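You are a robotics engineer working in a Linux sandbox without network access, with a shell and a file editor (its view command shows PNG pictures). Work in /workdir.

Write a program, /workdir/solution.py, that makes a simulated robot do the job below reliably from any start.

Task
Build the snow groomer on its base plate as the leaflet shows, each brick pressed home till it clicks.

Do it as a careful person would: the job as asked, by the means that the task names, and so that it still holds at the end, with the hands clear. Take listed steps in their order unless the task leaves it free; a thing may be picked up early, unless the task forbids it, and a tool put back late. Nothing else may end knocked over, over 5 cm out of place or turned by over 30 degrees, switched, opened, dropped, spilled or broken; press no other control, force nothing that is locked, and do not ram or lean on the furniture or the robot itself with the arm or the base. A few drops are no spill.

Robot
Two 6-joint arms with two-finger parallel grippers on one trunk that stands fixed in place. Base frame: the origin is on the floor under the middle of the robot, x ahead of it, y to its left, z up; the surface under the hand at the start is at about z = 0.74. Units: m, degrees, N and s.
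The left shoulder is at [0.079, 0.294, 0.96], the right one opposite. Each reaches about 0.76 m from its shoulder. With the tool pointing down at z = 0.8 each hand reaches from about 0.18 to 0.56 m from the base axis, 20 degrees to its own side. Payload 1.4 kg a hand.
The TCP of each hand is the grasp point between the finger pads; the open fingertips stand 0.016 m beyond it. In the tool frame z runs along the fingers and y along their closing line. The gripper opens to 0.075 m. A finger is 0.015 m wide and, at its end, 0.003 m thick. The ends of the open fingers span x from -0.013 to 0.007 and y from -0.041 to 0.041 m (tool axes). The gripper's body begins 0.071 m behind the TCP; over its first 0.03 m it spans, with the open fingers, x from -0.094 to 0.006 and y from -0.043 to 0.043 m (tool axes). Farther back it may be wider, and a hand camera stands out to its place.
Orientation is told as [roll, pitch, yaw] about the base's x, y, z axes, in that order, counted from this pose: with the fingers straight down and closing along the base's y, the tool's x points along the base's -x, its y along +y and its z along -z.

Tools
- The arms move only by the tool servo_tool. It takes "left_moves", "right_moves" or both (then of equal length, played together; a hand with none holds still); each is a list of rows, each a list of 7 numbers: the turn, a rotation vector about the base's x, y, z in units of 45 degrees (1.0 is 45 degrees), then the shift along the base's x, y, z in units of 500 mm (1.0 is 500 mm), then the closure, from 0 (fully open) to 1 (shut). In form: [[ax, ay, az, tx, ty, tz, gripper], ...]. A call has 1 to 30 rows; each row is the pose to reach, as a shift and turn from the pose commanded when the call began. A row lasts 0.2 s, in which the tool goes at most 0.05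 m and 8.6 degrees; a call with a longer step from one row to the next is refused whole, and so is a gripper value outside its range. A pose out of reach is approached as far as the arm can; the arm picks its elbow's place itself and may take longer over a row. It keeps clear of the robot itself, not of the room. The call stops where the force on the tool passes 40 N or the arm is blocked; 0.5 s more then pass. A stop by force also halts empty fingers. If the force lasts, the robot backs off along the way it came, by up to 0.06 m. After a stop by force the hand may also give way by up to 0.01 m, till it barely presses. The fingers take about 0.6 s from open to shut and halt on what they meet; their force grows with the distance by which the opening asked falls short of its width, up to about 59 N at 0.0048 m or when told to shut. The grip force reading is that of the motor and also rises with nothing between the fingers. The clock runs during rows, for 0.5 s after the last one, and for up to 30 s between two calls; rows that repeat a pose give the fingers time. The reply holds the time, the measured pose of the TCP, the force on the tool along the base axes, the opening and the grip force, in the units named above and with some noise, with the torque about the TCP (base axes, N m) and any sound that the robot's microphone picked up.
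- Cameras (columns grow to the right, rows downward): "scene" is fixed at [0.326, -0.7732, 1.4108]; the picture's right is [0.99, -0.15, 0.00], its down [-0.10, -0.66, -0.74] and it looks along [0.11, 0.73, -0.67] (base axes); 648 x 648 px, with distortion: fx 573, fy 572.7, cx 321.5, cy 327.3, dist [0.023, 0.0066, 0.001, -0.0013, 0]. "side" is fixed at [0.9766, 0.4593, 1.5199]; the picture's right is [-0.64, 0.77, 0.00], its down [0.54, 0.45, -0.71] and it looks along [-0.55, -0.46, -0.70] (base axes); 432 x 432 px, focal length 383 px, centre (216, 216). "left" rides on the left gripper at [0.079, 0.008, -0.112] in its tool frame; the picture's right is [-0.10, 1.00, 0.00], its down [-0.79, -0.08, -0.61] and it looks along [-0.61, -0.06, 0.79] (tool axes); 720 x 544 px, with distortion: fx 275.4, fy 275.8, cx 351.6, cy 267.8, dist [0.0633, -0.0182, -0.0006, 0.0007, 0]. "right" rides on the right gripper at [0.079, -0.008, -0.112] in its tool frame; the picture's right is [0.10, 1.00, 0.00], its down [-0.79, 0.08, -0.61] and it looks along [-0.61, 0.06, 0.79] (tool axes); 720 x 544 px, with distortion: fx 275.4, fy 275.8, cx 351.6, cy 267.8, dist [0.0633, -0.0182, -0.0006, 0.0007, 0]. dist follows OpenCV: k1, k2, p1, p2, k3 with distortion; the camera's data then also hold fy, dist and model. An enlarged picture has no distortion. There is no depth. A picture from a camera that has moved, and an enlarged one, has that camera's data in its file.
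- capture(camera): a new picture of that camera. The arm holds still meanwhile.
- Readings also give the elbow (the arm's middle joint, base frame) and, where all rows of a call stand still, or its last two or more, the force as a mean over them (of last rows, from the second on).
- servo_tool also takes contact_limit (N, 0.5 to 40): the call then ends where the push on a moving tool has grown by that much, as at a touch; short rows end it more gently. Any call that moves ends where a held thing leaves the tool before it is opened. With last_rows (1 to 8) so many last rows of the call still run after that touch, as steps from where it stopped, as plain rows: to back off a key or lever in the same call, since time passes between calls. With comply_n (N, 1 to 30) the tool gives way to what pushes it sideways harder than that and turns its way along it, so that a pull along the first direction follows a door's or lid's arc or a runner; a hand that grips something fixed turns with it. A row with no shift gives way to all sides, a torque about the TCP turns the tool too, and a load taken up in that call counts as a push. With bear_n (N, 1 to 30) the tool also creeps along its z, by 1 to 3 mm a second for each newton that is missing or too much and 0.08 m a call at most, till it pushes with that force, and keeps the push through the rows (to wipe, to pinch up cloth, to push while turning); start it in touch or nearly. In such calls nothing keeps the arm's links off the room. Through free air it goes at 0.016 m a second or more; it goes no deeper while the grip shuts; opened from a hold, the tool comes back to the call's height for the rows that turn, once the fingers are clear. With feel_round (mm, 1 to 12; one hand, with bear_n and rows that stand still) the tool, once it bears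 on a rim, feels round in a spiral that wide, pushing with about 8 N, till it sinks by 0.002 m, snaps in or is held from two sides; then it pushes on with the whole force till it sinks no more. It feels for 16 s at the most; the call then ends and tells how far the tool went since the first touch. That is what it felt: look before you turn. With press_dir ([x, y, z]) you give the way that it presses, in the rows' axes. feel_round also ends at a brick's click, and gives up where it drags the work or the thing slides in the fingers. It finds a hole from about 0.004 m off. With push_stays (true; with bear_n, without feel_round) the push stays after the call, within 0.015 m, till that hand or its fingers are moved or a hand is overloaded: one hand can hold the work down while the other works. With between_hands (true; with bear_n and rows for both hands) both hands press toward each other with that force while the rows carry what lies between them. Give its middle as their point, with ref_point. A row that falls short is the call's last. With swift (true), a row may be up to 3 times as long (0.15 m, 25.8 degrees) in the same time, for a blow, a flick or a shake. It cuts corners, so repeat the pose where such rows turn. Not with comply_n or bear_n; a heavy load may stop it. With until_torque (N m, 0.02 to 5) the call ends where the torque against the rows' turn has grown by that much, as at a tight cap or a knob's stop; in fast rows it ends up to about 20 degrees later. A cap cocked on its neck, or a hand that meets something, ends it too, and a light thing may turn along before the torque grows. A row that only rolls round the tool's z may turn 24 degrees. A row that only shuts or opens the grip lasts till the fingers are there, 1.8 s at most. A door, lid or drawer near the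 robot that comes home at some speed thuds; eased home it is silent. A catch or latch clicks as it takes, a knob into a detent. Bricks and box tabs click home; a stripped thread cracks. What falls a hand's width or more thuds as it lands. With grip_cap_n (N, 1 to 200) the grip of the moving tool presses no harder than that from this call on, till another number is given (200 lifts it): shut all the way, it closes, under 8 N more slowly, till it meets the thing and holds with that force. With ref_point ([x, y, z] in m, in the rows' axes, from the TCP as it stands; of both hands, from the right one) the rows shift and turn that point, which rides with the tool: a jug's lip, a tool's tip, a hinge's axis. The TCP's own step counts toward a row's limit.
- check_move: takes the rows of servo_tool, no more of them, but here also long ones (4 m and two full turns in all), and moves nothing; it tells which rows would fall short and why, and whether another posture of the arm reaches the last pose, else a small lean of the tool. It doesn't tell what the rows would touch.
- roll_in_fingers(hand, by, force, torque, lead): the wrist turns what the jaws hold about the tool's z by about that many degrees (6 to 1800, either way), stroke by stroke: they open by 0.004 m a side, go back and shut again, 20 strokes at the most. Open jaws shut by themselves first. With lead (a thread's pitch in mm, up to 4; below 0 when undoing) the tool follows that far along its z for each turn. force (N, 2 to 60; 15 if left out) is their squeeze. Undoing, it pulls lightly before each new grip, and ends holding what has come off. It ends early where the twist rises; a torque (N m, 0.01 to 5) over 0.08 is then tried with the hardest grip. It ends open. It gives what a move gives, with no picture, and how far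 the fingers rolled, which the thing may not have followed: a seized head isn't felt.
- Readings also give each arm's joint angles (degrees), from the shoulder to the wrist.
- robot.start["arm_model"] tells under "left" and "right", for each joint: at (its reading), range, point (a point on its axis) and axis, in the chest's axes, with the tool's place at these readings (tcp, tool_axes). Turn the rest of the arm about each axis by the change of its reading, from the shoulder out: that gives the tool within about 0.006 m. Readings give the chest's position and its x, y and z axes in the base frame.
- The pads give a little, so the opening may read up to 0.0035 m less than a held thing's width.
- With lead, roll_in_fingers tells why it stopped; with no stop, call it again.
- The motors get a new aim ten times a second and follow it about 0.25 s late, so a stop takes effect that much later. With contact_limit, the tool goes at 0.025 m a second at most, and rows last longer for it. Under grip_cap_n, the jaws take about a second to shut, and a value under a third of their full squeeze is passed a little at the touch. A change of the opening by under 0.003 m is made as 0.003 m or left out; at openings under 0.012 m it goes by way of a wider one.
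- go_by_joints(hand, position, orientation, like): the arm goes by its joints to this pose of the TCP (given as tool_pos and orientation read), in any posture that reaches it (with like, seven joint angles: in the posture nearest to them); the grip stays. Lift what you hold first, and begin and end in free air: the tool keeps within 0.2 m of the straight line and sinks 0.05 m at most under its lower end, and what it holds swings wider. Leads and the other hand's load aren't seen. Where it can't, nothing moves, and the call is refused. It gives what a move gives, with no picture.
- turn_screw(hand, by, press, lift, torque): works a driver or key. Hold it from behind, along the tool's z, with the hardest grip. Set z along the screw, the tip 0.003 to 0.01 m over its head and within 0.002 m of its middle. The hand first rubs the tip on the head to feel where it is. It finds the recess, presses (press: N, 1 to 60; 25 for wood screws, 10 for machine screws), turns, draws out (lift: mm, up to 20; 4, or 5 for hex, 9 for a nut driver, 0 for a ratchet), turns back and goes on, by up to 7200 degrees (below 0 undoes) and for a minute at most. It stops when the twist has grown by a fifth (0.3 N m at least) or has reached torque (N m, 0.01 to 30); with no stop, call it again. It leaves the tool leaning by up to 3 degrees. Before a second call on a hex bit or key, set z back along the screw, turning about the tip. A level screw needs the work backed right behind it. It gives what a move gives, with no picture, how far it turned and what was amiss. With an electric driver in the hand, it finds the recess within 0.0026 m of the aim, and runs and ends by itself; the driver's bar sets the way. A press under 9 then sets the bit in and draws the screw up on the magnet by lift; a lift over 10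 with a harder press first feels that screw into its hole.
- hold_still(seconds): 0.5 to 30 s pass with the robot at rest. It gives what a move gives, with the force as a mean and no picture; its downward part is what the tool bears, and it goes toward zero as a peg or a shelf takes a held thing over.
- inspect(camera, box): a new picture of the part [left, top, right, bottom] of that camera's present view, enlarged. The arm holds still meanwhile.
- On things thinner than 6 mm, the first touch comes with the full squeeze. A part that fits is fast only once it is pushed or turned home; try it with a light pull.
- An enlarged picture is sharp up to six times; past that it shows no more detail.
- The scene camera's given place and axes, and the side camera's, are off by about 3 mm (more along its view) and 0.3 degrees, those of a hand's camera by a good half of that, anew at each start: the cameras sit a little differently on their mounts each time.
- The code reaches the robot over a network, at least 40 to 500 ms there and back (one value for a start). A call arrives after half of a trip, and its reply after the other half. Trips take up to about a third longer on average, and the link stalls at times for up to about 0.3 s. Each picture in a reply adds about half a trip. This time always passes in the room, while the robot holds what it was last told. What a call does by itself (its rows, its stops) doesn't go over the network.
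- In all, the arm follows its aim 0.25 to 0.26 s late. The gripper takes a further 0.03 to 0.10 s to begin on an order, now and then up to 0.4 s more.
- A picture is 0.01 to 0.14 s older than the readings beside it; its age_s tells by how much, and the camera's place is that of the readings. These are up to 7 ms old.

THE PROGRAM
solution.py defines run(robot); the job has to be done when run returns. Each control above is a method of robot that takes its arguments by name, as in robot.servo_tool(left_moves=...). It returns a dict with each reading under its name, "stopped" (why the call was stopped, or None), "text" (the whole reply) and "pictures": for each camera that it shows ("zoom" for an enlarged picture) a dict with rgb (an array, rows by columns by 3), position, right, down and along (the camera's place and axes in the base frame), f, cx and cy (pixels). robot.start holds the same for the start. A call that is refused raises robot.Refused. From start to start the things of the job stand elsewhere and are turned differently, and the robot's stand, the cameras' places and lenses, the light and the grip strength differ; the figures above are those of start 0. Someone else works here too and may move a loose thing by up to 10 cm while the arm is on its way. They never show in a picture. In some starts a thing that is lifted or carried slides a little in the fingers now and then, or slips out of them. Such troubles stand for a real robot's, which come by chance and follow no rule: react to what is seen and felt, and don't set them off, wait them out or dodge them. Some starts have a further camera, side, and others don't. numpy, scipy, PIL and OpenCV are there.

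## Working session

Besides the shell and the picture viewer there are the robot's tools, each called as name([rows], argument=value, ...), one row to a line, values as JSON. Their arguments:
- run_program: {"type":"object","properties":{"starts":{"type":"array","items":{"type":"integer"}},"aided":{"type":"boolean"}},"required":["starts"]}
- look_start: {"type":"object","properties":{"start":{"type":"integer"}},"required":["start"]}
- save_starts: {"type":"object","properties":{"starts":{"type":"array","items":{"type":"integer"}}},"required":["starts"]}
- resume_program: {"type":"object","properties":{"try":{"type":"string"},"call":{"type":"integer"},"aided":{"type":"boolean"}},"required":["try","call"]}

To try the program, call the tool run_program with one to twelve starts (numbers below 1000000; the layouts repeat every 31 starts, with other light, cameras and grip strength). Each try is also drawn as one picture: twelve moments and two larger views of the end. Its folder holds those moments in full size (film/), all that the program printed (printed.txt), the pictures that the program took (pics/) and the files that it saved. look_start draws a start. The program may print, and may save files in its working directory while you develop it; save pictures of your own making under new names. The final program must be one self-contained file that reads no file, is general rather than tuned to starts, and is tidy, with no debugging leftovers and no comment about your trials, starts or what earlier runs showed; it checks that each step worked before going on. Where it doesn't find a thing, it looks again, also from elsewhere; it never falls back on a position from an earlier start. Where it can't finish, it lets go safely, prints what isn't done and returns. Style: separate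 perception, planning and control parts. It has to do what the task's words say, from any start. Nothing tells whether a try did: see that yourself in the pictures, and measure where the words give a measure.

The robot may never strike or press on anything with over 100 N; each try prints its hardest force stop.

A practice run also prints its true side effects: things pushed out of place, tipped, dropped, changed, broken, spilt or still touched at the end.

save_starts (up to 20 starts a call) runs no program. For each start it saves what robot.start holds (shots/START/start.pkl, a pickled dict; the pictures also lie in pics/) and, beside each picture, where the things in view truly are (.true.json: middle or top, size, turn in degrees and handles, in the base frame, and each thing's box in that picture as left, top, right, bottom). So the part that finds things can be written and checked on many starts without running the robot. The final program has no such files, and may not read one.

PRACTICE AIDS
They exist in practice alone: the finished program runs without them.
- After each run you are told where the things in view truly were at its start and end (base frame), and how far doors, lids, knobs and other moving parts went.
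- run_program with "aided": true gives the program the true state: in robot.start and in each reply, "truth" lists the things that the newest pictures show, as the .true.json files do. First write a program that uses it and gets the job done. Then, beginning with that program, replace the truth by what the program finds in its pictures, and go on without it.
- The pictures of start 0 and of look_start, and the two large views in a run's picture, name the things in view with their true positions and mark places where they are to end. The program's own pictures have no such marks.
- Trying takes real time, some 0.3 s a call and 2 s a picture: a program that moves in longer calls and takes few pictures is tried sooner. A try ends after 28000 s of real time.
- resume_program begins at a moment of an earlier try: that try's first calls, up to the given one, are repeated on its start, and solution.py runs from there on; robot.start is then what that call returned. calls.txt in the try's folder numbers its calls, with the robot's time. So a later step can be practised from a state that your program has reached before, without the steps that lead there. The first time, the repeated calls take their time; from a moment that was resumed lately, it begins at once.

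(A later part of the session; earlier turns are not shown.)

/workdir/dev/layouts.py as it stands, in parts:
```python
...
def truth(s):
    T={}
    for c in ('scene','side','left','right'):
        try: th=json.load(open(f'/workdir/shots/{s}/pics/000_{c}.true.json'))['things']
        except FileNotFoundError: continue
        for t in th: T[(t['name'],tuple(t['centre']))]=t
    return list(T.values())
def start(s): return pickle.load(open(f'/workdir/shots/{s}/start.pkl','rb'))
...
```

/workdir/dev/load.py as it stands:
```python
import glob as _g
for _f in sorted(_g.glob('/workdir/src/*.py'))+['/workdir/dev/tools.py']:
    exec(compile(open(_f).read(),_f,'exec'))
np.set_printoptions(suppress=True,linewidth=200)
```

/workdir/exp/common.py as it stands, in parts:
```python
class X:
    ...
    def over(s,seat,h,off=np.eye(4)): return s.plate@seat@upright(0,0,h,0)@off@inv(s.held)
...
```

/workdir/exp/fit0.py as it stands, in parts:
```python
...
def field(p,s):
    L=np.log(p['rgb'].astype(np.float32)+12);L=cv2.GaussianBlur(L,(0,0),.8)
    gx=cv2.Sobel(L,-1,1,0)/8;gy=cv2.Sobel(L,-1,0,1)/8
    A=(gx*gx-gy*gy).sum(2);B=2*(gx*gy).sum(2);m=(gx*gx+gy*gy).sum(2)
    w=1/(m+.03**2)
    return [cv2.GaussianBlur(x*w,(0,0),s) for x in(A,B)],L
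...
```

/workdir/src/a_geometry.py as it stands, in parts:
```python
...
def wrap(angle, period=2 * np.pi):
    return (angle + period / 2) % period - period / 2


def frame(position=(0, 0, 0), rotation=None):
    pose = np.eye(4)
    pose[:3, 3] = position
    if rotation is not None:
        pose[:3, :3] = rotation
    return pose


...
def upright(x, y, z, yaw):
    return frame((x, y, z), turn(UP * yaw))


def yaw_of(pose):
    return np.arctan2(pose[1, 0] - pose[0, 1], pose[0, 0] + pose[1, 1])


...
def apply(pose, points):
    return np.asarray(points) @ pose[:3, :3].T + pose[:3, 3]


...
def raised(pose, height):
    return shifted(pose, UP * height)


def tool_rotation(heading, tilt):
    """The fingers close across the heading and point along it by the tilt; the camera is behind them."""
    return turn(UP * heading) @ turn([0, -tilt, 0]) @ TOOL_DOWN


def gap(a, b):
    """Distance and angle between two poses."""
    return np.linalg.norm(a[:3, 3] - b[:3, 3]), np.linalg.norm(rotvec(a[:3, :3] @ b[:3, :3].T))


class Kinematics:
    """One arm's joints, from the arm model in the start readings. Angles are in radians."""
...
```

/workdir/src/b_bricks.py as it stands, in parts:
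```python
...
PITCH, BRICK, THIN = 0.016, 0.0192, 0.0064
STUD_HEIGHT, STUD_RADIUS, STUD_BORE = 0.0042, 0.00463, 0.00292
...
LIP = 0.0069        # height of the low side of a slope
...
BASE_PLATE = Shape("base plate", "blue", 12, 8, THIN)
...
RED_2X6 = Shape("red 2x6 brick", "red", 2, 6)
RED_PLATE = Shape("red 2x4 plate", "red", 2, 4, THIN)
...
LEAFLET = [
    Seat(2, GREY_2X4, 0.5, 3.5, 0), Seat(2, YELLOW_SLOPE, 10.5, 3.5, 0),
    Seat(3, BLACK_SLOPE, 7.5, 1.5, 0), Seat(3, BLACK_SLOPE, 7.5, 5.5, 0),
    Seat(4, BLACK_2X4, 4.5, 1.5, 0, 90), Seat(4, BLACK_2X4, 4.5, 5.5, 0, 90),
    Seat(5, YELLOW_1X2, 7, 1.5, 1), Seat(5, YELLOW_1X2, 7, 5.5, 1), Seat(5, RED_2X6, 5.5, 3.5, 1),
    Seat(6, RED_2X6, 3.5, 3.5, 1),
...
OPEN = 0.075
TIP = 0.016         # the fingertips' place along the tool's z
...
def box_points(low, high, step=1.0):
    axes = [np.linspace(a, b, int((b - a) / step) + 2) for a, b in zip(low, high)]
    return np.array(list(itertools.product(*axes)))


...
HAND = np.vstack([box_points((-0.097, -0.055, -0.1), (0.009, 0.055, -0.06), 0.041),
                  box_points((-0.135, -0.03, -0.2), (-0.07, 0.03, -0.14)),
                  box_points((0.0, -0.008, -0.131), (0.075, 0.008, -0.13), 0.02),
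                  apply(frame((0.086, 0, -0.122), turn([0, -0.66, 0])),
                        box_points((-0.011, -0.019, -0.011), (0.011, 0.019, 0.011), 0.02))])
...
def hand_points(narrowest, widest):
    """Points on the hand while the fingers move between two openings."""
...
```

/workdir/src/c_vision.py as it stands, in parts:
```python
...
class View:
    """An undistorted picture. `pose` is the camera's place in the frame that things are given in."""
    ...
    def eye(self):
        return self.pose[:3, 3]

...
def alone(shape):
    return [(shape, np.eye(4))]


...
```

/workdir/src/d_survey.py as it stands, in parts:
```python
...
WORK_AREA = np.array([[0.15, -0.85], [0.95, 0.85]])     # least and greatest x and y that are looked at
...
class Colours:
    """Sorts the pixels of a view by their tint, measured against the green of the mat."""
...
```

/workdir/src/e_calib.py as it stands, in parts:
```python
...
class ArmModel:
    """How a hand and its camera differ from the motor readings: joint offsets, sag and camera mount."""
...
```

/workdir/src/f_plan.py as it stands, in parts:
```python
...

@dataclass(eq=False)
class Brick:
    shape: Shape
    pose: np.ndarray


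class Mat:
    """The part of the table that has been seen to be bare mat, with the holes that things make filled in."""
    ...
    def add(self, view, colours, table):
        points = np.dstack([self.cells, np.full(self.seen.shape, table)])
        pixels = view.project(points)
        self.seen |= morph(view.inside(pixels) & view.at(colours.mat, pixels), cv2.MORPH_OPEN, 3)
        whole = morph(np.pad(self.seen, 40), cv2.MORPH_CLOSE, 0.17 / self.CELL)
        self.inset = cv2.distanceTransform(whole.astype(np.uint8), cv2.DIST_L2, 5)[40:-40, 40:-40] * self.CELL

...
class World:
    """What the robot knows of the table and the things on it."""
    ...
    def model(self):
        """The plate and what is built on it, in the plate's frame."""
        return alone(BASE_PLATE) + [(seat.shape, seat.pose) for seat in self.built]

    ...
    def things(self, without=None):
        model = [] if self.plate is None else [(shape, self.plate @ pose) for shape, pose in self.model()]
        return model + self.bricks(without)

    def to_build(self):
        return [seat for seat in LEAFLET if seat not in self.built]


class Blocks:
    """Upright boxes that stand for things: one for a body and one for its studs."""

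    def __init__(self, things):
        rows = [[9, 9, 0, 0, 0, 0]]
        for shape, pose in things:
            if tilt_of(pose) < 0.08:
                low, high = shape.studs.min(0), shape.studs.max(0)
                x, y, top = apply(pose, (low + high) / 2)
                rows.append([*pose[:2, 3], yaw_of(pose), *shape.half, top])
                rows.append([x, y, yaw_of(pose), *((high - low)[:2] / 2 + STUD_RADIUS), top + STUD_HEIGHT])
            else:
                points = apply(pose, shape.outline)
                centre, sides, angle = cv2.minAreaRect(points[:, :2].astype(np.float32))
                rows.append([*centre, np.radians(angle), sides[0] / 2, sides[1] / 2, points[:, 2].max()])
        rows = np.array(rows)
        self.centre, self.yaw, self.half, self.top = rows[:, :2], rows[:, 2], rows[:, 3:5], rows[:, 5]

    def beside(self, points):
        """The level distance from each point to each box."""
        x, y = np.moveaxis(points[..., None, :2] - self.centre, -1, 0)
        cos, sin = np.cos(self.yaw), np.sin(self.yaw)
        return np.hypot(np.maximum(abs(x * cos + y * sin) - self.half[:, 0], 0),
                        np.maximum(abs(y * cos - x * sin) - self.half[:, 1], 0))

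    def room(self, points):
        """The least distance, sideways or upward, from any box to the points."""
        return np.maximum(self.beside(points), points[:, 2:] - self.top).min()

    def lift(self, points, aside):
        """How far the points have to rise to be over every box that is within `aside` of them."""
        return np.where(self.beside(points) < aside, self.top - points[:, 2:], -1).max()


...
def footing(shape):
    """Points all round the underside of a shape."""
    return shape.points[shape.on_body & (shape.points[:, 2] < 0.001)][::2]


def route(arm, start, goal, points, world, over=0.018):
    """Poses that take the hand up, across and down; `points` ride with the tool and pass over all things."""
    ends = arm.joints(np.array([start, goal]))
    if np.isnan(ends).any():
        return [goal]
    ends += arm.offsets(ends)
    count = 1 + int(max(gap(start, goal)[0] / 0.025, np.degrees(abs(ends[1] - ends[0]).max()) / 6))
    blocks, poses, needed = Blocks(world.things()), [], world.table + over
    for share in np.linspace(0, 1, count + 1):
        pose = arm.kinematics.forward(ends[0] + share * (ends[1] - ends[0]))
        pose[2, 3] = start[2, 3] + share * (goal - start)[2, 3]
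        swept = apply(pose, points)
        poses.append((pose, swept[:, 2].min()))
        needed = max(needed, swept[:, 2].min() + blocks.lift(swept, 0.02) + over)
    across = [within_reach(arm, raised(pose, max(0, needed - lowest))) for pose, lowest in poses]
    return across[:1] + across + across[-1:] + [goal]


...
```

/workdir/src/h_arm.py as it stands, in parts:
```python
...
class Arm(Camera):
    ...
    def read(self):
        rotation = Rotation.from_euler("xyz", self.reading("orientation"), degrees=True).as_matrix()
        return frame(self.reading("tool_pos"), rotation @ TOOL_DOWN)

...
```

View /workdir/start0/pics/000_scene.png

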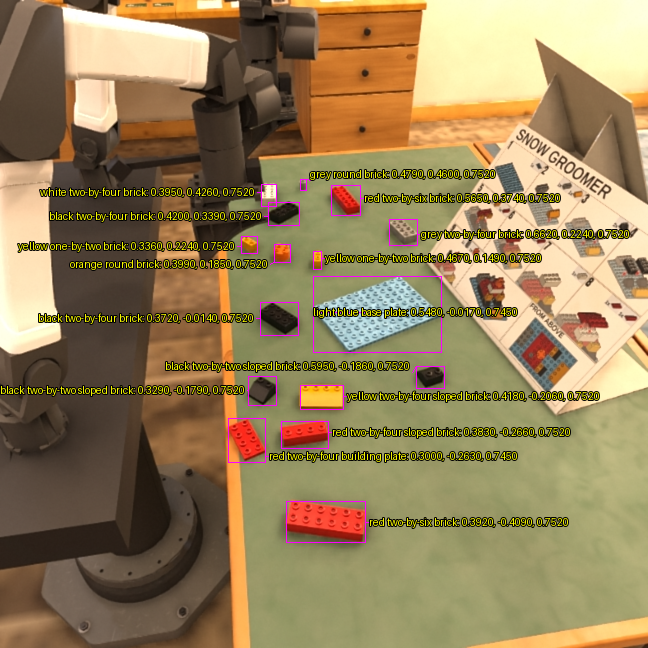

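```bash
cd /workdir; python3 dev/layouts.py | cut -c1-130; ls view runs; python3 - <<'E'
import sys;sys.path.insert(0,'dev')
import layouts
for t in layouts.truth(0)[:3]: print(t)
E
```

```text
0 plate L 0.58 R 0.56 far [0.61 0.55 0.51 0.45 0.43] near 0.24 x 0.30..0.66 y -0.41..0.46 mind 0.069 f 275.4 (544, 720) [0.34 0.2 
1 plate L 0.50 R 0.48 far [0.67 0.61 0.6  0.59 0.57] near 0.33 x 0.37..0.73 y -0.51..0.46 mind 0.080 f 275.4 (544, 720) [0.3  0.14
2 plate L 0.65 R 0.56 far [0.6  0.57 0.52 0.5  0.5 ] near 0.32 x 0.36..0.60 y -0.62..0.21 mind 0.074 f 275.4 (544, 720) [0.27 0.03
3 plate L 0.56 R 0.42 far [0.57 0.57 0.57 0.56 0.54] near 0.27 x 0.29..0.63 y -0.57..0.31 mind 0.072 f 275.4 (544, 720) [0.27 0.02
4 plate L 0.61 R 0.51 far [0.68 0.6  0.58 0.54 0.54] near 0.35 x 0.37..0.68 y -0.55..0.36 mind 0.072 f 275.4 (544, 720) [0.37 0.45
5 plate L 0.60 R 0.47 far [0.66 0.6  0.59 0.58 0.49] near 0.28 x 0.33..0.71 y -0.51..0.33 mind 0.051 f 275.4 (544, 720) [0.29 0.41
6 plate L 0.61 R 0.48 far [0.68 0.66 0.63 0.55 0.54] near 0.31 x 0.36..0.73 y -0.59..0.37 mind 0.068 f 275.4 (544, 720) [0.3 0.4 1
7 plate L 0.64 R 0.63 far [0.62 0.58 0.58 0.55 0.52] near 0.37 x 0.42..0.65 y -0.49..0.39 mind 0.072 f 275.4 (544, 720) [0.32 0.11
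8 plate L 0.64 R 0.59 far [0.6  0.55 0.54 0.53 0.52] near 0.32 x 0.37..0.66 y -0.50..0.34 mind 0.052 f 275.4 (544, 720) [0.32 0.09
9 plate L 0.66 R 0.54 far [0.52 0.51 0.49 0.49 0.45] near 0.29 x 0.34..0.55 y -0.50..0.35 mind 0.079 f 275.4 (544, 720) [0.33 0.08
10 plate L 0.49 R 0.60 far [0.63 0.55 0.55 0.52 0.52] near 0.33 x 0.37..0.69 y -0.43..0.47 mind 0.067 f 275.4 (544, 720) [0.34 0.2
11 plate L 0.48 R 0.54 far [0.61 0.6  0.56 0.54 0.51] near 0.33 x 0.37..0.67 y -0.40..0.56 mind 0.085 f 275.4 (544, 720) [0.29 0.1
12 plate L 0.70 R 0.50 far [0.53 0.51 0.49 0.48 0.46] near 0.25 x 0.30..0.56 y -0.53..0.26 mind 0.069 f 275.4 (544, 720) [0.27 0.0
13 plate L 0.57 R 0.55 far [0.66 0.6  0.58 0.51 0.5 ] near 0.33 x 0.37..0.72 y -0.41..0.45 mind 0.080 f 275.4 (544, 720) [0.26 0.4
14 plate L 0.55 R 0.49 far [0.6  0.6  0.58 0.52 0.51] near 0.34 x 0.36..0.64 y -0.46..0.45 mind 0.077 f 275.4 (544, 720) [0.32 0.1
15 plate L 0.71 R 0.50 far [0.55 0.51 0.5  0.46 0.44] near 0.32 x 0.32..0.56 y -0.53..0.34 mind 0.071 f 275.4 (544, 720) [0.3  0.3
16 plate L 0.74 R 0.52 far [0.63 0.59 0.59 0.57 0.51] near 0.33 x 0.39..0.65 y -0.52..0.31 mind 0.047 f 275.4 (544, 720) [0.31 0.3
17 plate L 0.60 R 0.57 far [0.6  0.59 0.58 0.58 0.53] near 0.33 x 0.37..0.64 y -0.43..0.45 mind 0.054 f 275.4 (544, 720) [0.3  0.5
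18 plate L 0.54 R 0.52 far [0.63 0.57 0.54 0.54 0.52] near 0.34 x 0.34..0.68 y -0.48..0.48 mind 0.095 f 275.4 (544, 720) [0.36 0.1
19 plate L 0.75 R 0.58 far [0.69 0.65 0.64 0.54 0.53] near 0.38 x 0.44..0.73 y -0.56..0.38 mind 0.064 f 275.4 (544, 720) [0.31 0.1
20 plate L 0.52 R 0.50 far [0.6  0.58 0.55 0.54 0.5 ] near 0.27 x 0.31..0.62 y -0.42..0.40 mind 0.073 f 275.4 (544, 720) [0.26 0.4
21 plate L 0.59 R 0.58 far [0.66 0.61 0.55 0.53 0.49] near 0.31 x 0.33..0.71 y -0.42..0.44 mind 0.057 f 275.4 (544, 720) [0.31 0.1
22 plate L 0.55 R 0.48 far [0.56 0.55 0.53 0.46 0.44] near 0.27 x 0.30..0.61 y -0.36..0.46 mind 0.080 f 275.4 (544, 720) [0.28 0.4
23 plate L 0.66 R 0.62 far [0.71 0.56 0.54 0.51 0.49] near 0.32 x 0.37..0.77 y -0.48..0.40 mind 0.060 f 275.4 (544, 720) [0.36 0.4
24 plate L 0.64 R 0.59 far [0.71 0.63 0.6  0.58 0.52] near 0.35 x 0.40..0.77 y -0.44..0.36 mind 0.068 f 275.4 (544, 720) [0.3  0.1
25 plate L 0.63 R 0.51 far [0.59 0.59 0.52 0.52 0.5 ] near 0.29 x 0.35..0.64 y -0.56..0.36 mind 0.075 f 275.4 (544, 720) [0.27 0.0
26 plate L 0.55 R 0.44 far [0.65 0.62 0.61 0.55 0.55] near 0.35 x 0.36..0.68 y -0.55..0.27 mind 0.081 f 275.4 (544, 720) [0.29 0.4
27 plate L 0.64 R 0.64 far [0.69 0.59 0.57 0.52 0.48] near 0.31 x 0.36..0.74 y -0.51..0.40 mind 0.062 f 275.4 (544, 720) [0.3  0.1
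28 plate L 0.65 R 0.59 far [0.64 0.6  0.58 0.57 0.52] near 0.36 x 0.40..0.69 y -0.40..0.50 mind 0.070 f 275.4 (544, 720) [0.25 0.4
29 plate L 0.66 R 0.62 far [0.69 0.67 0.65 0.63 0.59] near 0.38 x 0.42..0.75 y -0.53..0.42 mind 0.057 f 275.4 (544, 720) [0.26 0.4
30 plate L 0.74 R 0.52 far [0.62 0.6  0.59 0.53 0.52] near 0.35 x 0.38..0.63 y -0.51..0.39 mind 0.076 f 275.4 (544, 720) [0.29 0.4
runs:
003_start8
004_start8
005_start8
006_start8
007_start3
008_start0
009_start3
010_start3
011_start26
011_start3
012_start22
012_start26
013_start34
013_start54
013_start55

view:
a.png
f0.png
f1.png
f10.png
f11.png
f2.png
f3.png
f4.png
f5.png
f6.png
f7.png
f8.png
f9.png
mosaic.png
mosaic_s.png
rect.png
rect_a.png
rect_b.png
rect_c.png
sheet0.png
sheet1.png
sheet2.png
sheet3.png
{'name': 'light blue base plate', 'centre': [0.548, -0.017, 0.745], 'size': [0.192, 0.128, 0.011], 'yaw': -160.0, 'tilt': 0, 'foot_top_z': [0.74, 0.751], 'box': [299, 265, 396, 354]}
{'name': 'yellow two-by-four sloped brick', 'centre': [0.418, -0.206, 0.752], 'size': [0.032, 0.064, 0.023], 'yaw': -99.0, 'tilt': 0, 'foot_top_z': [0.74, 0.763], 'box': [216, 216, 243, 265]}
{'name': 'grey two-by-four brick', 'centre': [0.662, 0.224, 0.752], 'size': [0.064, 0.032, 0.023], 'yaw': -75.0, 'tilt': 0, 'foot_top_z': [0.74, 0.763]}
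```

```bash
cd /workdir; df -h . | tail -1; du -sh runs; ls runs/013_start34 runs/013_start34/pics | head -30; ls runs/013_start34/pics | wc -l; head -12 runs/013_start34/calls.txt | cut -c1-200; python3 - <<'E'
exec(open('/workdir/dev/load.py').read());exec(open('/workdir/dev/logs.py').read())
L=pickle.load(open('runs/012_start26/log.pkl','rb'))
for i,(n,a,r) in enumerate(L):
    if n=='servo_tool' and ('bear_n' in a or r['stopped']): print(i,{k:v for k,v in a.items() if 'moves' not in k},r['stopped'],list(r.get('pictures',{})),'\n   ',[x for x in r['text'].split('\n') if not x.startswith(('left_','right_','chest'))])
print(L[-1][2].keys())
E
```

```text
/dev/vda        252G  2.5G   79G   4% /
777M	runs
runs/013_start34:
calls.txt
film
film.png
log.pkl
pics
printed.txt
solution.py

runs/013_start34/pics:
000_left.json
000_left.png
000_right.json
000_right.png
000_scene.json
000_scene.png
000_side.json
000_side.png
004_right.json
004_right.png
005_zoom.json
005_zoom.png
008_right.json
008_right.png
009_zoom.json
009_zoom.png
012_right.json
012_right.png
013_zoom.json
013_zoom.png
156
1 2.5 s servo_tool
2 5.2 s servo_tool
3 5.3 s capture
4 5.6 s inspect
5 11.0 s servo_tool
6 11.2 s capture
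7 11.5 s inspect
8 17.4 s servo_tool
9 17.5 s capture
10 17.8 s inspect
11 22.1 s servo_tool
12 22.3 s capture
22 {'contact_limit': 3} stopped in row 1 (right hand): the force on the tool changed by as much as was asked; the commanded pose now lies on the row's line, as far along as the tool got [] 
    ['time_s: 30.4', "right joints allow a turn about the tool's z of: [190.0, -50.0]", "stopped in row 1 (right hand): the force on the tool changed by as much as was asked; the commanded pose now lies on the row's line, as far along as the tool got"]
37 {'contact_limit': 3} stopped in row 1 (right hand): the force on the tool changed by as much as was asked; the commanded pose now lies on the row's line, as far along as the tool got [] 
    ['time_s: 44.8', "right joints allow a turn about the tool's z of: [170.0, -60.0]", "stopped in row 1 (right hand): the force on the tool changed by as much as was asked; the commanded pose now lies on the row's line, as far along as the tool got"]
39 {'bear_n': 30, 'feel_round': 3} None [] 
    ['time_s: 62.6', "right joints allow a turn about the tool's z of: [170.0, -60.0]", 'the right tool went since the first touch: [-0.0002, 0.0001, -0.0012]']
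41 {'bear_n': 30} None [] 
    ['time_s: 65.8', "right joints allow a turn about the tool's z of: [170.0, -60.0]"]
43 {} stopped in row 14 (right hand): the force on the tool passed its limit at 40 N (the readings are from after the stop); the commanded pose is now the measured one [] 
    ['time_s: 69.9', "right joints allow a turn about the tool's z of: [170.0, -60.0]", 'stops so far: 1, the hardest at 40 N', 'stopped in row 14 (right hand): the force on the tool passed its limit at 40 N (the readings are from after the stop); the commanded pose is now the measured one']
57 {'contact_limit': 3} stopped in row 1 (right hand): the force on the tool changed by as much as was asked; the commanded pose now lies on the row's line, as far along as the tool got [] 
    ['time_s: 85.5', "right joints allow a turn about the tool's z of: [90.0, -150.0]", 'stops so far: 1, the hardest at 40 N', "stopped in row 1 (right hand): the force on the tool changed by as much as was asked; the commanded pose now lies on the row's line, as far along as the tool got"]
dict_keys(['stopped', 'text', '1.04 times; it has an f, cx and cy of its own', 'truth', 'pictures'])
```

```bash
cd /workdir; python3 - <<'E'
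import re
p='src/f_plan.py';s=open(p).read()
s=s.replace('''@dataclass(eq=False)
class Brick:
    shape: Shape
    pose: np.ndarray
''','''@dataclass(eq=False)
class Brick:
    shape: Shape
    pose: np.ndarray
    shades: list = field(default_factory=list)
''')
s=s.replace('''    def room(self, points):
        """The least distance, sideways or upward, from any box to the points."""
        return np.maximum(self.beside(points), points[:, 2:] - self.top).min()
''','''    def room(self, points):
        """The distance, sideways or upward, from each point to each box."""
        return np.maximum(self.beside(points), points[..., 2:] - self.top)
''')
s=s.replace('''    """Upright boxes that stand for things: one for a body and one for its studs."""

    def __init__(self, things):
        rows = [[9, 9, 0, 0, 0, 0]]
''','''    """Upright boxes that stand for things, two for each: one for its body and one for its studs."""

    def __init__(self, things):
        rows = []
''')
s=s.replace('''                rows.append([*centre, np.radians(angle), sides[0] / 2, sides[1] / 2, points[:, 2].max()])
        rows = np.array(rows)
''','''                rows += [[*centre, np.radians(angle), sides[0] / 2, sides[1] / 2, points[:, 2].max()]] * 2
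        rows = np.array(rows).reshape(-1, 6)
''')
s=s.replace("self.top - points[:, 2:], -1).max()","self.top - points[:, 2:], -1).max(initial=-1)")
s=s.replace('''    def to_build(self):
        return [seat for seat in LEAFLET if seat not in self.built]
''','''    def to_build(self):
        return [seat for seat in LEAFLET if seat not in self.built]

    def missing(self):
        """The shapes that are still needed and whose places aren't known."""
        shapes = [seat.shape for seat in self.to_build()]
        for brick in self.loose:
            shapes.remove(brick.shape)
        return shapes

    def level(self, pose):
        """The pose as it must be for a thing that stands on the table."""
        return upright(*pose[:2, 3], self.table, yaw_of(pose))
''')
s=s.replace('''def route(arm, start, goal, points, world, over=0.018):''','''def route(arm, start, goal, points, world, over):''')
s=s.replace("blocks, poses, needed = Blocks(world.things()), [], world.table + over","blocks, poses, needed = Blocks(world.things()), [], world.table + BRICK + STUD_HEIGHT + over")
open(p,'w').write(s)
E
cat > src/g_grasps.py <<'E'


# ======================================================================================
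# Planning: how to hold a brick
# ======================================================================================

TILTS = (-30, -20, -10, 0, 10, 20, 30, 35, 40, 45, 50, 55)
PAD = box_points((-0.0075, 0, TIP - 0.03), (0.007, 0, TIP), 0.001)
STUD_PAIR = PITCH + 2 * STUD_RADIUS


@dataclass(eq=False)
class Grasp:
    pose: np.ndarray            # the tool in the brick's frame once the fingers are shut
    approach: np.ndarray        # the same before they shut; a brick that is taken askew turns in them
    width: float
    opening: float
    cost: float
    pressing: float             # the further cost of pressing the brick home with it
    touch: bool                 # the fingertips are set down on a face before they shut

    @property
    def bearing(self):
        return tuple(np.round(self.approach[:3, :3], 2).flat)

    @property
    def release(self):
        return min(self.opening, self.width + 0.006)


def finger_pose(tilt, low, top):
    """The tool with its lowest corner at `low` and the part of its pads below `top` centred on the origin."""
    rotation = tool_rotation(0, np.radians(tilt))
    pad = PAD @ rotation.T
    z = low - pad[:, 2].min()
    return frame((-pad[pad[:, 2] + z <= top, 0].mean(), 0, z), rotation)


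def make_grasp(heading, place, tilt, low, top, width, spare, cost, pressing, touch, skew=0):
    centre, fingers = upright(0, 0, 0, heading) @ frame((*place, 0)), finger_pose(tilt, low, top)
    opening = min(OPEN, width / np.cos(skew) + 0.02 * abs(np.tan(skew)) + spare)
    pressing += 0.5 * (tilt / 10) ** 2 if abs(tilt) <= 30 else np.inf
    return Grasp(centre @ fingers, centre @ upright(0, 0, 0, skew) @ fingers, width, opening,
                 cost + (tilt / 40) ** 2, pressing, touch)


def side_grasps(shape):
    for heading in np.arange(0, 2 * np.pi - 0.01, np.pi / (6 if shape.form == "round" else 2)):
        lengthwise = abs(np.cos(heading)) > 0.5
        length, width = 2 * (shape.half if lengthwise else shape.half[::-1])
        top = LIP if shape.form == "slope" and not lengthwise else shape.height
        if width > OPEN - 0.008:
            continue
        ends = [0] + [side * (length / 2 - 0.012) for side in (-1, 1) if length > 0.05]
        for tilt, low, along, spare in itertools.product(TILTS, (0.004, 0.0085) if top > LIP else (0,), ends, (0.02, 0.01)):
            cost = 0.4 * (spare < 0.015) + 0.5 * (width > 0.05) + 0.2 * (low > 0.005) + 20 * abs(along) + (top < shape.height)
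            pressing = np.inf if along or top < shape.height else 0
            yield make_grasp(heading, (along, 0), tilt, low, top, width, spare, cost, pressing, low == 0)
            if tilt >= 45 and low < 0.005 and spare > 0.015 and width < 0.05 and shape.form != "round":
                for skew in np.radians([-30, -15, 15, 30]):
                    yield make_grasp(heading, (along, 0), tilt, low, top, width, spare - 0.006,
                                     cost + 1 + 4 * abs(skew), np.inf, low == 0, skew)


def stud_grasps(shape):
    """Grasps across two rows of studs: upright fingers span two studs of each row, tilted ones take one."""
    for heading in np.arange(4) * np.pi / 2:
        studs = np.round(apply(upright(0, 0, 0, -heading), shape.studs)[:, :2], 4)
        columns, rows = np.unique(studs[:, 0]), np.unique(studs[:, 1])
        for tilt in TILTS:
            stops = columns if abs(tilt) > 10 else (columns[1:] + columns[:-1]) / 2
            for place in itertools.product(stops, (rows[1:] + rows[:-1]) / 2):
                off = np.linalg.norm(place)
                if shape is BASE_PLATE or off < 0.02:
                    yield make_grasp(heading, place, tilt, shape.height, shape.height + STUD_HEIGHT, STUD_PAIR, 0.004,
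                                     1.5 + 10 * off + 2 * (len(rows) > 2), 0 if off < 0.001 else np.inf, True)


@functools.lru_cache(None)
def grasps_of(shape):
    found = list(side_grasps(shape)) + list(stud_grasps(shape) if shape in (BASE_PLATE, RED_2X6, RED_PLATE) else ())
    return [grasp for grasp in found if apply(grasp.pose, HAND)[:, 2].min() > 0.011]


def reach_cost(arm, poses):
    """Grows as poses, or those a little over them, come near the ends of the arm's reach."""
    margin = np.minimum(arm.margin(poses), arm.margin(raised(poses, 0.04)))
    return np.where(margin > 2, (np.maximum(16 - margin, 0) / 8) ** 2, np.inf)


def spare_room(blocks, pose, grasp, opening):
    """For each thing, how much more room it leaves the hand than that needs; the need grows away from the tips."""
    points = hand_points(grasp.width, opening)
    need = 0.001 + 0.05 * (TIP - points[:, 2:])
    room = blocks.room(apply(raised(pose, 0.0015 * grasp.touch), points)) - need
    return room.min(0).reshape(-1, 2).min(1)


def crowding(spare):
    return float(((0.01 - spare.clip(0, 0.01)) / 0.01).max(initial=0) ** 2) * 2


@functools.lru_cache(None)
def built_before(seat):
    return Blocks(alone(BASE_PLATE) + [(s.shape, s.pose) for s in LEAFLET[:LEAFLET.index(seat)]])


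@functools.lru_cache(None)
def seat_grasps(seat):
    """The grasps that can press a brick home at this seat, as (grasp, the brick's place on the plate, cost)."""
    found = []
    for grasp in grasps_of(seat.shape):
        for place in seat.pose @ seat.shape.turns if np.isfinite(grasp.pressing) else ():
            spare = spare_room(built_before(seat), place @ grasp.pose, grasp, grasp.release).min()
            if spare > 0:
                found.append((grasp, place, grasp.pressing + 0.7 * (1 - min(spare / 0.002, 1))))
    return found


def one_per_bearing(options, bearing, cost):
    """The cheapest of the options for each bearing, cheapest first."""
    best = {}
    for option in sorted(options, key=cost):
        best.setdefault(bearing(option), option)
    return list(best.values())


# ======================================================================================
# Planning: what to do next
# ======================================================================================

RELAY = 3.0     # the cost of setting a brick down and taking it up again


@dataclass
class Hold:
    """A way to take a thing; the bricks in `blockers` have to be moved first."""
    cost: float
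    arm: ArmModel
    grasp: Grasp
    blockers: list = field(default_factory=list)


@dataclass
class Step:
    """Take the brick to the goal: a pose on the table or, with a seat, on the plate. With no brick, drag the plate."""
    cost: float
    hold: Hold
    brick: Brick
    goal: np.ndarray
    seat: Seat = None


def plate_path(start, goal, count):
    """Poses from the start to one goal or to each of a stack of them."""
    goal = np.asarray(goal)[..., None, :, :]
    share = np.linspace(0, 1, count)
    yaw = yaw_of(start) + share * wrap(np.arctan2(goal[..., 1, 0], goal[..., 0, 0]) - yaw_of(start))
    return level_poses(start[:3, 3] + share[:, None] * (goal - start)[..., :3, 3], yaw)


def level_poses(positions, yaws):
    positions, yaws = np.broadcast_arrays(positions, np.asarray(yaws)[..., None])
    poses = np.zeros(positions.shape[:-1] + (4, 4))
    poses[..., 0, 0] = poses[..., 1, 1] = np.cos(yaws[..., 0])
    poses[..., 1, 0], poses[..., 0, 1] = np.sin(yaws[..., 0]), -np.sin(yaws[..., 0])
    poses[..., :3, 3], poses[..., 2, 2], poses[..., 3, 3] = positions, 1, 1
    return poses


def carried(poses, points):
    """The points as they lie for each pose of a stack."""
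    return points @ np.swapaxes(poses[..., :3, :3], -1, -2) + poses[..., None, :3, 3]


class Planner:
    """Chooses the next step: bring the plate within reach, clear a brick away, bring one nearer or build it in."""

    YAWS = np.radians(np.arange(0, 360, 15))

    def __init__(self, arms, world):
        self.arms, self.world = arms, world
        self.site = None        # where the plate is to be dragged
        self.shunned = {}       # further costs of bearings that failed, by (arm, shape, bearing)

    def shun(self, step):
        key = (step.hold.arm, step.brick and step.brick.shape, step.hold.grasp.bearing)
        self.shunned[key] = self.shunned.get(key, 0) + 1.0

    def next_step(self):
        """The next step, or None if there is no way on."""
        world = self.world
        if self.site is None:
            self.site = self.choose_site()
        if self.site is None:
            return None
        if max(np.array(gap(self.site, world.plate)) / (0.015, 0.15)) > 1:
            return self.toward_site()
        self.site = world.plate
        seat = world.to_build()[0]
        steps = [self.fetch(brick, seat) for brick in world.loose if brick.shape is seat.shape]
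        step = min(filter(None, steps), key=lambda s: s.cost, default=None)
        return step and self.unblocked(step)

    def spots(self, step):
        axes = [np.arange(low, high, step) for low, high in WORK_AREA.T]
        return np.stack(np.meshgrid(*axes, [self.world.table], indexing="ij"), -1).reshape(-1, 3)

    def distance(self, points):
        """From the nearest arm's base."""
        return np.min([np.linalg.norm(points[..., :2] - arm.base, axis=-1) for arm in self.arms], axis=0)

    # ---- the plate

    def building_cost(self, plates):
        total = np.zeros(len(plates))
        for seat in self.world.to_build():
            alive, best = np.flatnonzero(np.isfinite(total)), np.full(len(plates), np.inf)
            options = [option for option in seat_grasps(seat) if np.allclose(option[1], seat.pose)]
            for grasp, place, cost in one_per_bearing(options, lambda o: o[0].bearing, lambda o: o[0].cost + o[2]):
                for arm in self.arms:
                    near = alive[(np.linalg.norm(plates[alive, :2, 3] - arm.base, axis=1) < 0.62)
                                 & (best[alive] > grasp.cost + cost)]
                    best[near] = np.minimum(best[near], grasp.cost + cost + reach_cost(arm, plates[near] @ place @ grasp.pose))
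            total += best
        return total

    def in_the_way(self, sites):
        """For each site, which loose bricks the plate would come too near on its way there."""
        paths, found = plate_path(self.world.plate, sites, 7), []
        for brick in self.world.loose:
            points = apply(brick.pose, brick.shape.corners[::1 + 3 * (brick.shape.form == "round")])
            local = (np.r_[points, [points.mean(0)]] - paths[..., None, :3, 3]) @ paths[..., :3, :3]
            apart = np.linalg.norm((abs(local[..., :2]) - BASE_PLATE.half).clip(0), axis=-1).min(-1)
            found.append(apart.min(-1) < np.minimum(0.02, apart[..., 0] - 0.003))
        return np.array(found, bool).reshape(-1, len(sites)).T

    def choose_site(self):
        """The pose of the plate that weighs easy building best against the work of getting it there."""
        plate, spots = self.world.plate, self.spots(0.02)
        spots = spots[(np.linalg.norm(spots - plate[:3, 3], axis=1) < 0.35) & (self.distance(spots) < 0.56)
                      & (self.world.mat.depth(spots) > BASE_PLATE.half[1])]
        sites = level_poses(spots[:, None], self.YAWS).reshape(-1, 4, 4)
        sites = sites[abs(wrap(np.arctan2(sites[:, 1, 0], sites[:, 0, 0]) - yaw_of(plate))) < np.radians(95)]
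        depth = self.world.mat.depth(carried(plate_path(plate, sites, 7), footing(BASE_PLATE)[::8])).min(-1)
        sites = np.r_[[plate], sites[(depth[:, -1] > 0.012) & (depth.min(1) >= np.minimum(0.01, depth[:, 0] - 0.004))]]
        swing = np.linalg.norm((sites - plate)[:, :3, 0], axis=1)
        cost = 10 * np.linalg.norm((sites - plate)[:, :3, 3], axis=1) + swing + 0.6 * RELAY * self.in_the_way(sites).sum(1)
        cost[1:] += RELAY
        ends = [np.eye(4)] + [upright(0, 0, 0, np.pi)] * (not self.world.built)
        costs = np.array([cost + self.building_cost(sites @ end) for end in ends])
        end, index = np.unravel_index(costs.argmin(), costs.shape)
        self.world.plate = plate @ ends[end]
        return sites[index] @ ends[end] if np.isfinite(costs.min()) else None

    def swept(self):
        """Points that the plate will pass over."""
        points = box_points((*-BASE_PLATE.half, 0), (*BASE_PLATE.half, 0), 0.025)
        return carried(plate_path(self.world.plate, self.site, 7), points).reshape(-1, 3)

    def toward_site(self):
        world = self.world
        bricks = list(itertools.compress(world.loose, self.in_the_way(self.site[None])[0]))
        if bricks:
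            steps = [self.clear(brick, np.zeros((0, 3))) for brick in bricks]
            step = min(filter(None, steps), key=lambda s: s.cost, default=None)
            return step and self.unblocked(step)
        path, grasps, options = plate_path(world.plate, self.site, 9), grasps_of(BASE_PLATE), []
        for arm in self.arms:
            costs = np.maximum.accumulate(reach_cost(arm, path @ np.array([g.pose for g in grasps])[:, None]), axis=1)
            for grasp, cost in zip(grasps, costs):
                last = np.isfinite(cost).sum() - 1
                if last > 1:
                    options.append((cost[last] + grasp.cost + 3 * (len(path) - 1 - last)
                                    + self.shunned.get((arm, None, grasp.bearing), 0), arm, grasp, last))
        built, loose = Blocks(world.model()[1:]), Blocks(world.bricks())
        for cost, arm, grasp, last in sorted(options, key=lambda option: option[0]):
            if spare_room(built, grasp.pose, grasp, grasp.opening).min(initial=1) > 0.003 and all(
                    spare_room(loose, pose @ grasp.pose, grasp, grasp.opening).min(initial=1) > 0.003 for pose in path[:last + 1]):
                return Step(cost, Hold(cost, arm, grasp), None, path[last])

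    # ---- the bricks

    def obstacles(self, brick):
        """Blocks for all other things, and a function that turns the room among them into a cost and blockers."""
        blocks, others = Blocks(self.world.things(brick)), [b for b in self.world.loose if b is not brick]
        fixed = len(self.world.model())

        def judge(pose, grasp, opening, among=slice(None)):
            spare = spare_room(blocks, pose, grasp, opening)
            blockers = list(itertools.compress(others, spare[fixed:] < 0.001))
            if spare[:fixed][among].min(initial=1) < 0:
                return np.inf, []
            return crowding(np.r_[spare[:fixed][among], spare[fixed:]]) + 1.5 * RELAY * len(blockers), blockers

        return blocks, judge

    def holds(self, brick):
        grasps, judge, found = grasps_of(brick.shape), self.obstacles(brick)[1], []
        poses = brick.pose @ np.array([grasp.approach for grasp in grasps])
        for arm in self.arms:
            for grasp, pose, cost in zip(grasps, poses, reach_cost(arm, poses)):
                if np.isfinite(cost):
                    more, blockers = judge(pose, grasp, grasp.opening)
                    cost += more + grasp.cost + self.shunned.get((arm, brick.shape, grasp.bearing), 0)
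                    found += [Hold(cost, arm, grasp, blockers)] * bool(np.isfinite(cost))
        return found

    def seatings(self, seat):
        """The ways to press a brick home with the plate at its site: (cost, place) by (arm, grasp)."""
        options, found = seat_grasps(seat), {}
        poses = self.site @ np.array([place @ grasp.pose for grasp, place, _ in options])
        for arm in self.arms:
            for (grasp, place, cost), more in zip(options, reach_cost(arm, poses)):
                if cost + more < found.get((arm, grasp), [np.inf])[0]:
                    found[arm, grasp] = cost + more, place
        return found

    def fetch(self, brick, seat):
        """The brick's next step on its way to the seat."""
        holds, seatings, steps = self.holds(brick), self.seatings(seat), []
        judge = self.obstacles(brick)[1]
        for hold in holds:
            if (hold.arm, hold.grasp) in seatings:
                cost, place = seatings[hold.arm, hold.grasp]
                more, blockers = judge(self.site @ place @ hold.grasp.pose, hold.grasp, hold.grasp.release, slice(0))
                both = Hold(hold.cost, hold.arm, hold.grasp, hold.blockers + blockers)
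                steps.append(Step(hold.cost + cost + more, both, brick, place, seat))
        if min([step.cost for step in steps], default=np.inf) > RELAY:
            steps.append(self.relay(brick, holds, seatings, np.zeros((0, 3))))
        return min(filter(None, steps), key=lambda step: step.cost, default=None)

    def clear(self, brick, keep_out, holds=None):
        """A step that takes the brick off the plate's way and the given points, to where it is handy later."""
        seat = next(seat for seat in self.world.to_build() if seat.shape is brick.shape)
        return self.relay(brick, holds or self.holds(brick), self.seatings(seat), keep_out, haste=0.3)

    def unblocked(self, step, keep_out=np.zeros((0, 3)), depth=3):
        """The step itself, or one that moves a brick that is in its way."""
        if not step.hold.blockers:
            return step
        grasp, poses = step.hold.grasp, [step.brick.pose] + ([self.site @ step.goal] if step.seat else [])
        points = np.vstack([apply(pose @ grasp.approach, hand_points(grasp.width, grasp.opening)) for pose in poses])
        keep_out = np.r_[keep_out, points[points[:, 2] < self.world.table + 0.045]]
        steps = [self.clear(brick, keep_out) for brick in step.hold.blockers] if depth else []
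        step = min(filter(None, steps), key=lambda s: s.cost, default=None)
        return step and self.unblocked(step, keep_out, depth - 1)

    def free_spots(self, brick, blocks, keep_out):
        """Spots on the mat with room for the brick, and what their crowding costs."""
        spots = self.spots(0.02)
        spots = spots[(self.world.mat.depth(spots) > brick.shape.radius + 0.012) & (self.distance(spots) < 0.6)]
        taken = np.r_[keep_out, self.swept()]
        apart = np.minimum(blocks.beside(spots).min(1),
                           np.linalg.norm(spots[:, None, :2] - taken[:, :2], axis=2).min(1) - 0.015) - brick.shape.radius
        free = apart > 0.012
        return spots[free], 2 * (1 - np.minimum(apart[free] / 0.045, 1)) ** 2

    def relay(self, brick, holds, seatings, keep_out, haste=1.0):
        """The best step that sets the brick down elsewhere; `haste` weighs how handy it then lies for its seat."""
        blocks, judge = self.obstacles(brick)
        spots, crowded = self.free_spots(brick, blocks, keep_out)
        poses = level_poses(spots[:, None], self.YAWS).reshape(-1, 4, 4)
        finals = one_per_bearing(seatings, lambda key: (key[0], key[1].bearing), lambda key: seatings[key][0] + key[1].cost)
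        if not len(poses) or not finals:
            return None
        onward = 2.5 * RELAY + 40 * np.maximum(np.linalg.norm(poses[:, :2, 3] - finals[0][0].base, axis=1) - 0.42, 0)
        after = np.full(len(poses), -1)
        for index, (arm, grasp) in enumerate(finals[:40]):
            least = seatings[arm, grasp][0] + grasp.cost
            near = np.flatnonzero((np.linalg.norm(poses[:, :2, 3] - arm.base, axis=1) < 0.62) & (onward > least))
            cost = least + reach_cost(arm, poses[near] @ grasp.pose)
            after[near[cost < onward[near]]] = index
            onward[near] = np.minimum(onward[near], cost)
        base = RELAY + haste * onward + np.repeat(crowded, len(self.YAWS)) + 2 * np.linalg.norm((poses - brick.pose)[:, :2, 3], axis=1)
        best = None
        for hold in one_per_bearing(holds, lambda h: (h.arm, h.grasp.bearing), lambda h: h.cost)[:30]:
            near = np.flatnonzero((np.linalg.norm(poses[:, :2, 3] - hold.arm.base, axis=1) < 0.62)
                                  & (base + hold.cost < (best.cost if best else np.inf)))
            costs = base[near] + hold.cost + reach_cost(hold.arm, poses[near] @ hold.grasp.pose)
            for cost, index in sorted(zip(costs, near))[:40]:
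                if cost >= (best.cost if best else np.inf):
                    break
                more, blockers = judge(poses[index] @ hold.grasp.pose, hold.grasp, hold.grasp.opening)
                if after[index] >= 0:
                    grasp = finals[after[index]][1]
                    more += haste * judge(poses[index] @ grasp.pose, grasp, grasp.opening)[0]
                if not blockers and cost + more < (best.cost if best else np.inf):
                    best = Step(cost + more, hold, brick, poses[index])
        return best
E
cat > dev/test_plan.py <<'E'
exec(open('/workdir/dev/load.py').read())
import sys,time;sys.path.insert(0,'/workdir/dev');import layouts
def setup(s,seed=0):
    d=layouts.start(s);rng=np.random.default_rng(seed+s);arms=[]
    for n in('left','right'):
        m=ArmModel(Kinematics(d['arm_model'][n],np.array(d['chest position'])),np.eye(4));m.values=rng.normal(size=15)*ArmModel.SPREAD*.8;m.name=n;arms.append(m)
    w=World()
    for k,p in map(true_pose,layouts.truth(s)):
        if k is BASE_PLATE:w.plate=p
        else:w.loose.append(Brick(k,p))
    for c in d['pictures']:
        if c in('scene','side'):
            v=View(d['pictures'][c]);w.mat.add(v,Colours(v,.74),.74)
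    return arms,w
def tilt(g): return round(np.degrees(np.arcsin(np.clip(-g.pose[2,0],-1,1))))
def draw(w,site=None,k=500):
    im=cv2.cvtColor((np.minimum(w.mat.inset*4000,120)+60*w.mat.seen).astype(np.uint8),cv2.COLOR_GRAY2BGR);im=cv2.resize(im,None,fx=k*Mat.CELL,fy=k*Mat.CELL)
    for s,p in w.things()+([(BASE_PLATE,site)] if site is not None else []):
        P=((apply(p,s.corners)[:,:2]-WORK_AREA[0])*k)[:,::-1].astype(np.int32);cv2.polylines(im,[cv2.convexHull(P)],True,(0,0,255) if p is site else (0,255,255))
    return im[::-1,::-1]
if __name__=='__main__':
  ims=[]
  for s in map(int,sys.argv[1:]):
    arms,w=setup(s);P=Planner(arms,w);out=[];t=time.time();p0=w.plate
    for i in range(70):
        if not w.to_build():break
        st=P.next_step()
        if i==0: ims.append(draw(w,P.site,330));t1=time.time()-t
        if st is None: out.append('STUCK %s'%w.to_build()[0].shape);break
        g=st.hold.grasp;tag='%s%d%s%s'%(st.hold.arm.name[0],tilt(g),'s'*(g.width==STUD_PAIR),'k'*(not np.allclose(g.pose,g.approach)))
        if st.brick is None: w.plate=st.goal;out.append('DRAG'+tag)
        elif st.seat: w.loose.remove(st.brick);w.built.append(st.seat);out.append('['+tag.upper()+']')
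        else: st.brick.pose=st.goal;out.append(tag)
    print(s,'t %.0f/%.0f'%(t1,time.time()-t),'n',len(out),'site r %.2f moved %.2f %.0f'%(P.distance(w.plate[:3,3]),gap(p0,w.plate)[0],np.degrees(wrap(gap(p0,w.plate)[1],np.pi))),' '.join(out),flush=True)
  while len(ims)%3:ims.append(ims[0]*0)
  cv2.imwrite('view/a.png',np.vstack([np.hstack(ims[i:i+3]) for i in range(0,len(ims),3)]))
E
python3 - <<'E'
exec(open('/workdir/dev/load.py').read())
import time
for s in LEAFLET:
    t=time.time();o=seat_grasps(s);print(s.shape,len(grasps_of(s.shape)),len(o),sorted({(round(g.width*1e3),round(np.degrees(np.arcsin(-g.pose[2,0])))) for g,p,c in o}),'%.1f'%(time.time()-t))
print(len(grasps_of(BASE_PLATE)))
E
python3 dev/test_plan.py 0 1 24 29 19 23
```

```text
grey 2x4 brick 416 112 [(32, -30), (32, -20), (32, -10), (32, 0), (32, 10), (32, 20), (32, 30), (64, -30), (64, -20), (64, -10), (64, 0), (64, 10), (64, 20), (64, 30)] 0.1
yellow 2x4 slope 272 28 [(64, -30), (64, -20), (64, -10), (64, 0), (64, 10), (64, 20), (64, 30)] 0.0
black 2x2 slope 168 26 [(32, -30), (32, -20), (32, -10), (32, 0), (32, 10), (32, 20), (32, 30)] 0.0
black 2x2 slope 168 26 [(32, -30), (32, -20), (32, -10), (32, 0), (32, 10), (32, 20), (32, 30)] 0.0
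black 2x4 brick 416 48 [(32, -20), (32, -10), (32, 0), (32, 10), (32, 20), (32, 30)] 0.1
black 2x4 brick 416 48 [(32, -20), (32, -10), (32, 0), (32, 10), (32, 20), (32, 30)] 0.0
yellow 1x2 brick 216 168 [(16, -30), (16, -20), (16, -10), (16, 0), (16, 10), (16, 20), (16, 30), (32, -30), (32, -20), (32, -10), (32, 0), (32, 10), (32, 20), (32, 30)] 0.1
yellow 1x2 brick 216 168 [(16, -30), (16, -20), (16, -10), (16, 0), (16, 10), (16, 20), (16, 30), (32, -30), (32, -20), (32, -10), (32, 0), (32, 10), (32, 20), (32, 30)] 0.0
red 2x6 brick 504 80 [(25, -10), (25, 0), (25, 10), (32, 0), (32, 10), (32, 20), (32, 30)] 0.1
red 2x6 brick 504 24 [(25, -10), (25, 0), (25, 10)] 0.0
white 2x4 brick 416 112 [(32, -30), (32, -20), (32, -10), (32, 0), (32, 10), (32, 20), (32, 30), (64, -30), (64, -20), (64, -10), (64, 0), (64, 10), (64, 20), (64, 30)] 0.1
red 2x4 plate 388 136 [(25, -10), (25, 0), (25, 10), (32, -30), (32, -20), (32, -10), (32, 0), (32, 10), (32, 20), (32, 30), (64, -30), (64, -20), (64, -10), (64, 0), (64, 10), (64, 20), (64, 30)] 0.1
red 2x4 slope 272 18 [(64, -30), (64, -20), (64, -10), (64, 0), (64, 10), (64, 20), (64, 30)] 0.0
grey round brick 552 792 [(16, -30), (16, -20), (16, -10), (16, 0), (16, 10), (16, 20), (16, 30)] 1.1
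orange round brick 552 616 [(32, -30), (32, -20), (32, -10), (32, 0), (32, 10), (32, 20), (32, 30)] 0.4
3676Traceback (most recent call last):
  File "/workdir/dev/test_plan.py", line 30, in <module>
    g=st.hold.grasp;tag='%s%d%s%s'%(st.hold.arm.name[0],tilt(g),'s'*(g.width==STUD_PAIR),'k'*(not np.allclose(g.pose,g.approach)))
                                                                ~~~^^~~~~~~~~~~~~~~~~~~~
TypeError: can't multiply sequence by non-int of type 'numpy.bool'
```

```bash
cd /workdir; sed -i "s/'s'\*(g.width==STUD_PAIR)/'s'*bool(g.width==STUD_PAIR)/" dev/test_plan.py; python3 dev/test_plan.py 0 1 24 29 19 23
```

```text
0 t 4/7 n 19 site r 0.45 moved 0.14 40 l0 DRAGr20s l35 [L0] [R0] [R0] r20 [R0] [L0] [L0] [L0] [L0] [R0] [L0S] [L0] [R0] [R10] [L0] [L0]
1 t 2/4 n 21 site r 0.48 moved 0.00 0 [L30] r10 [R0] [R0] [R0] [L10] r35 [R0] [R10] l50 [L10] [L10] [R10S] l30 [L10] r35 [R10] r40 [R10] [L-10] [L-10]
24 t 2/6 n 28 site r 0.47 moved 0.12 51 r20 r0 r0 DRAGr30s [L20] r0 r30 r50k [R0] [R0] [R0] [R0] [R20] l0 [R0] l35 [R0] [R10] l45 [R-10S] l0 [R0] [R0] [R0] l0 [R0] l0 [R0]
29 t 2/6 n 29 site r 0.45 moved 0.19 -61 r20 r0 DRAGr30s l10 [R-10] r45 [R0] [R0] [R0] r30 [R0] l0 [R-10] l0 [R0] l55 [R0] [R0] l30 r30 [R0S] [R0] r50 [R0] [R0] l0 [R0] l40 [R0]
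19 t 2/5 n 27 site r 0.43 moved 0.15 74 r-10 r20 DRAGr20s l45 [R0] [R0] [R0] r50k [R0] [R0] l0 [R0] l0 [R0] l0 [R0] [R20] l20 [R0S] r40 [R0] [R10] [R10] l0 [R0] l20 [R0]
23 t 2/5 n 22 site r 0.44 moved 0.18 -72 r0 l-10 DRAGr30s [L20] [R-10] [R0] r55 [R0] [R0] l0 [R20] [L-10] l0 [R0] [L20] [R-10S] [R0] [R20] [R10] [R20] l0 [R0]
```

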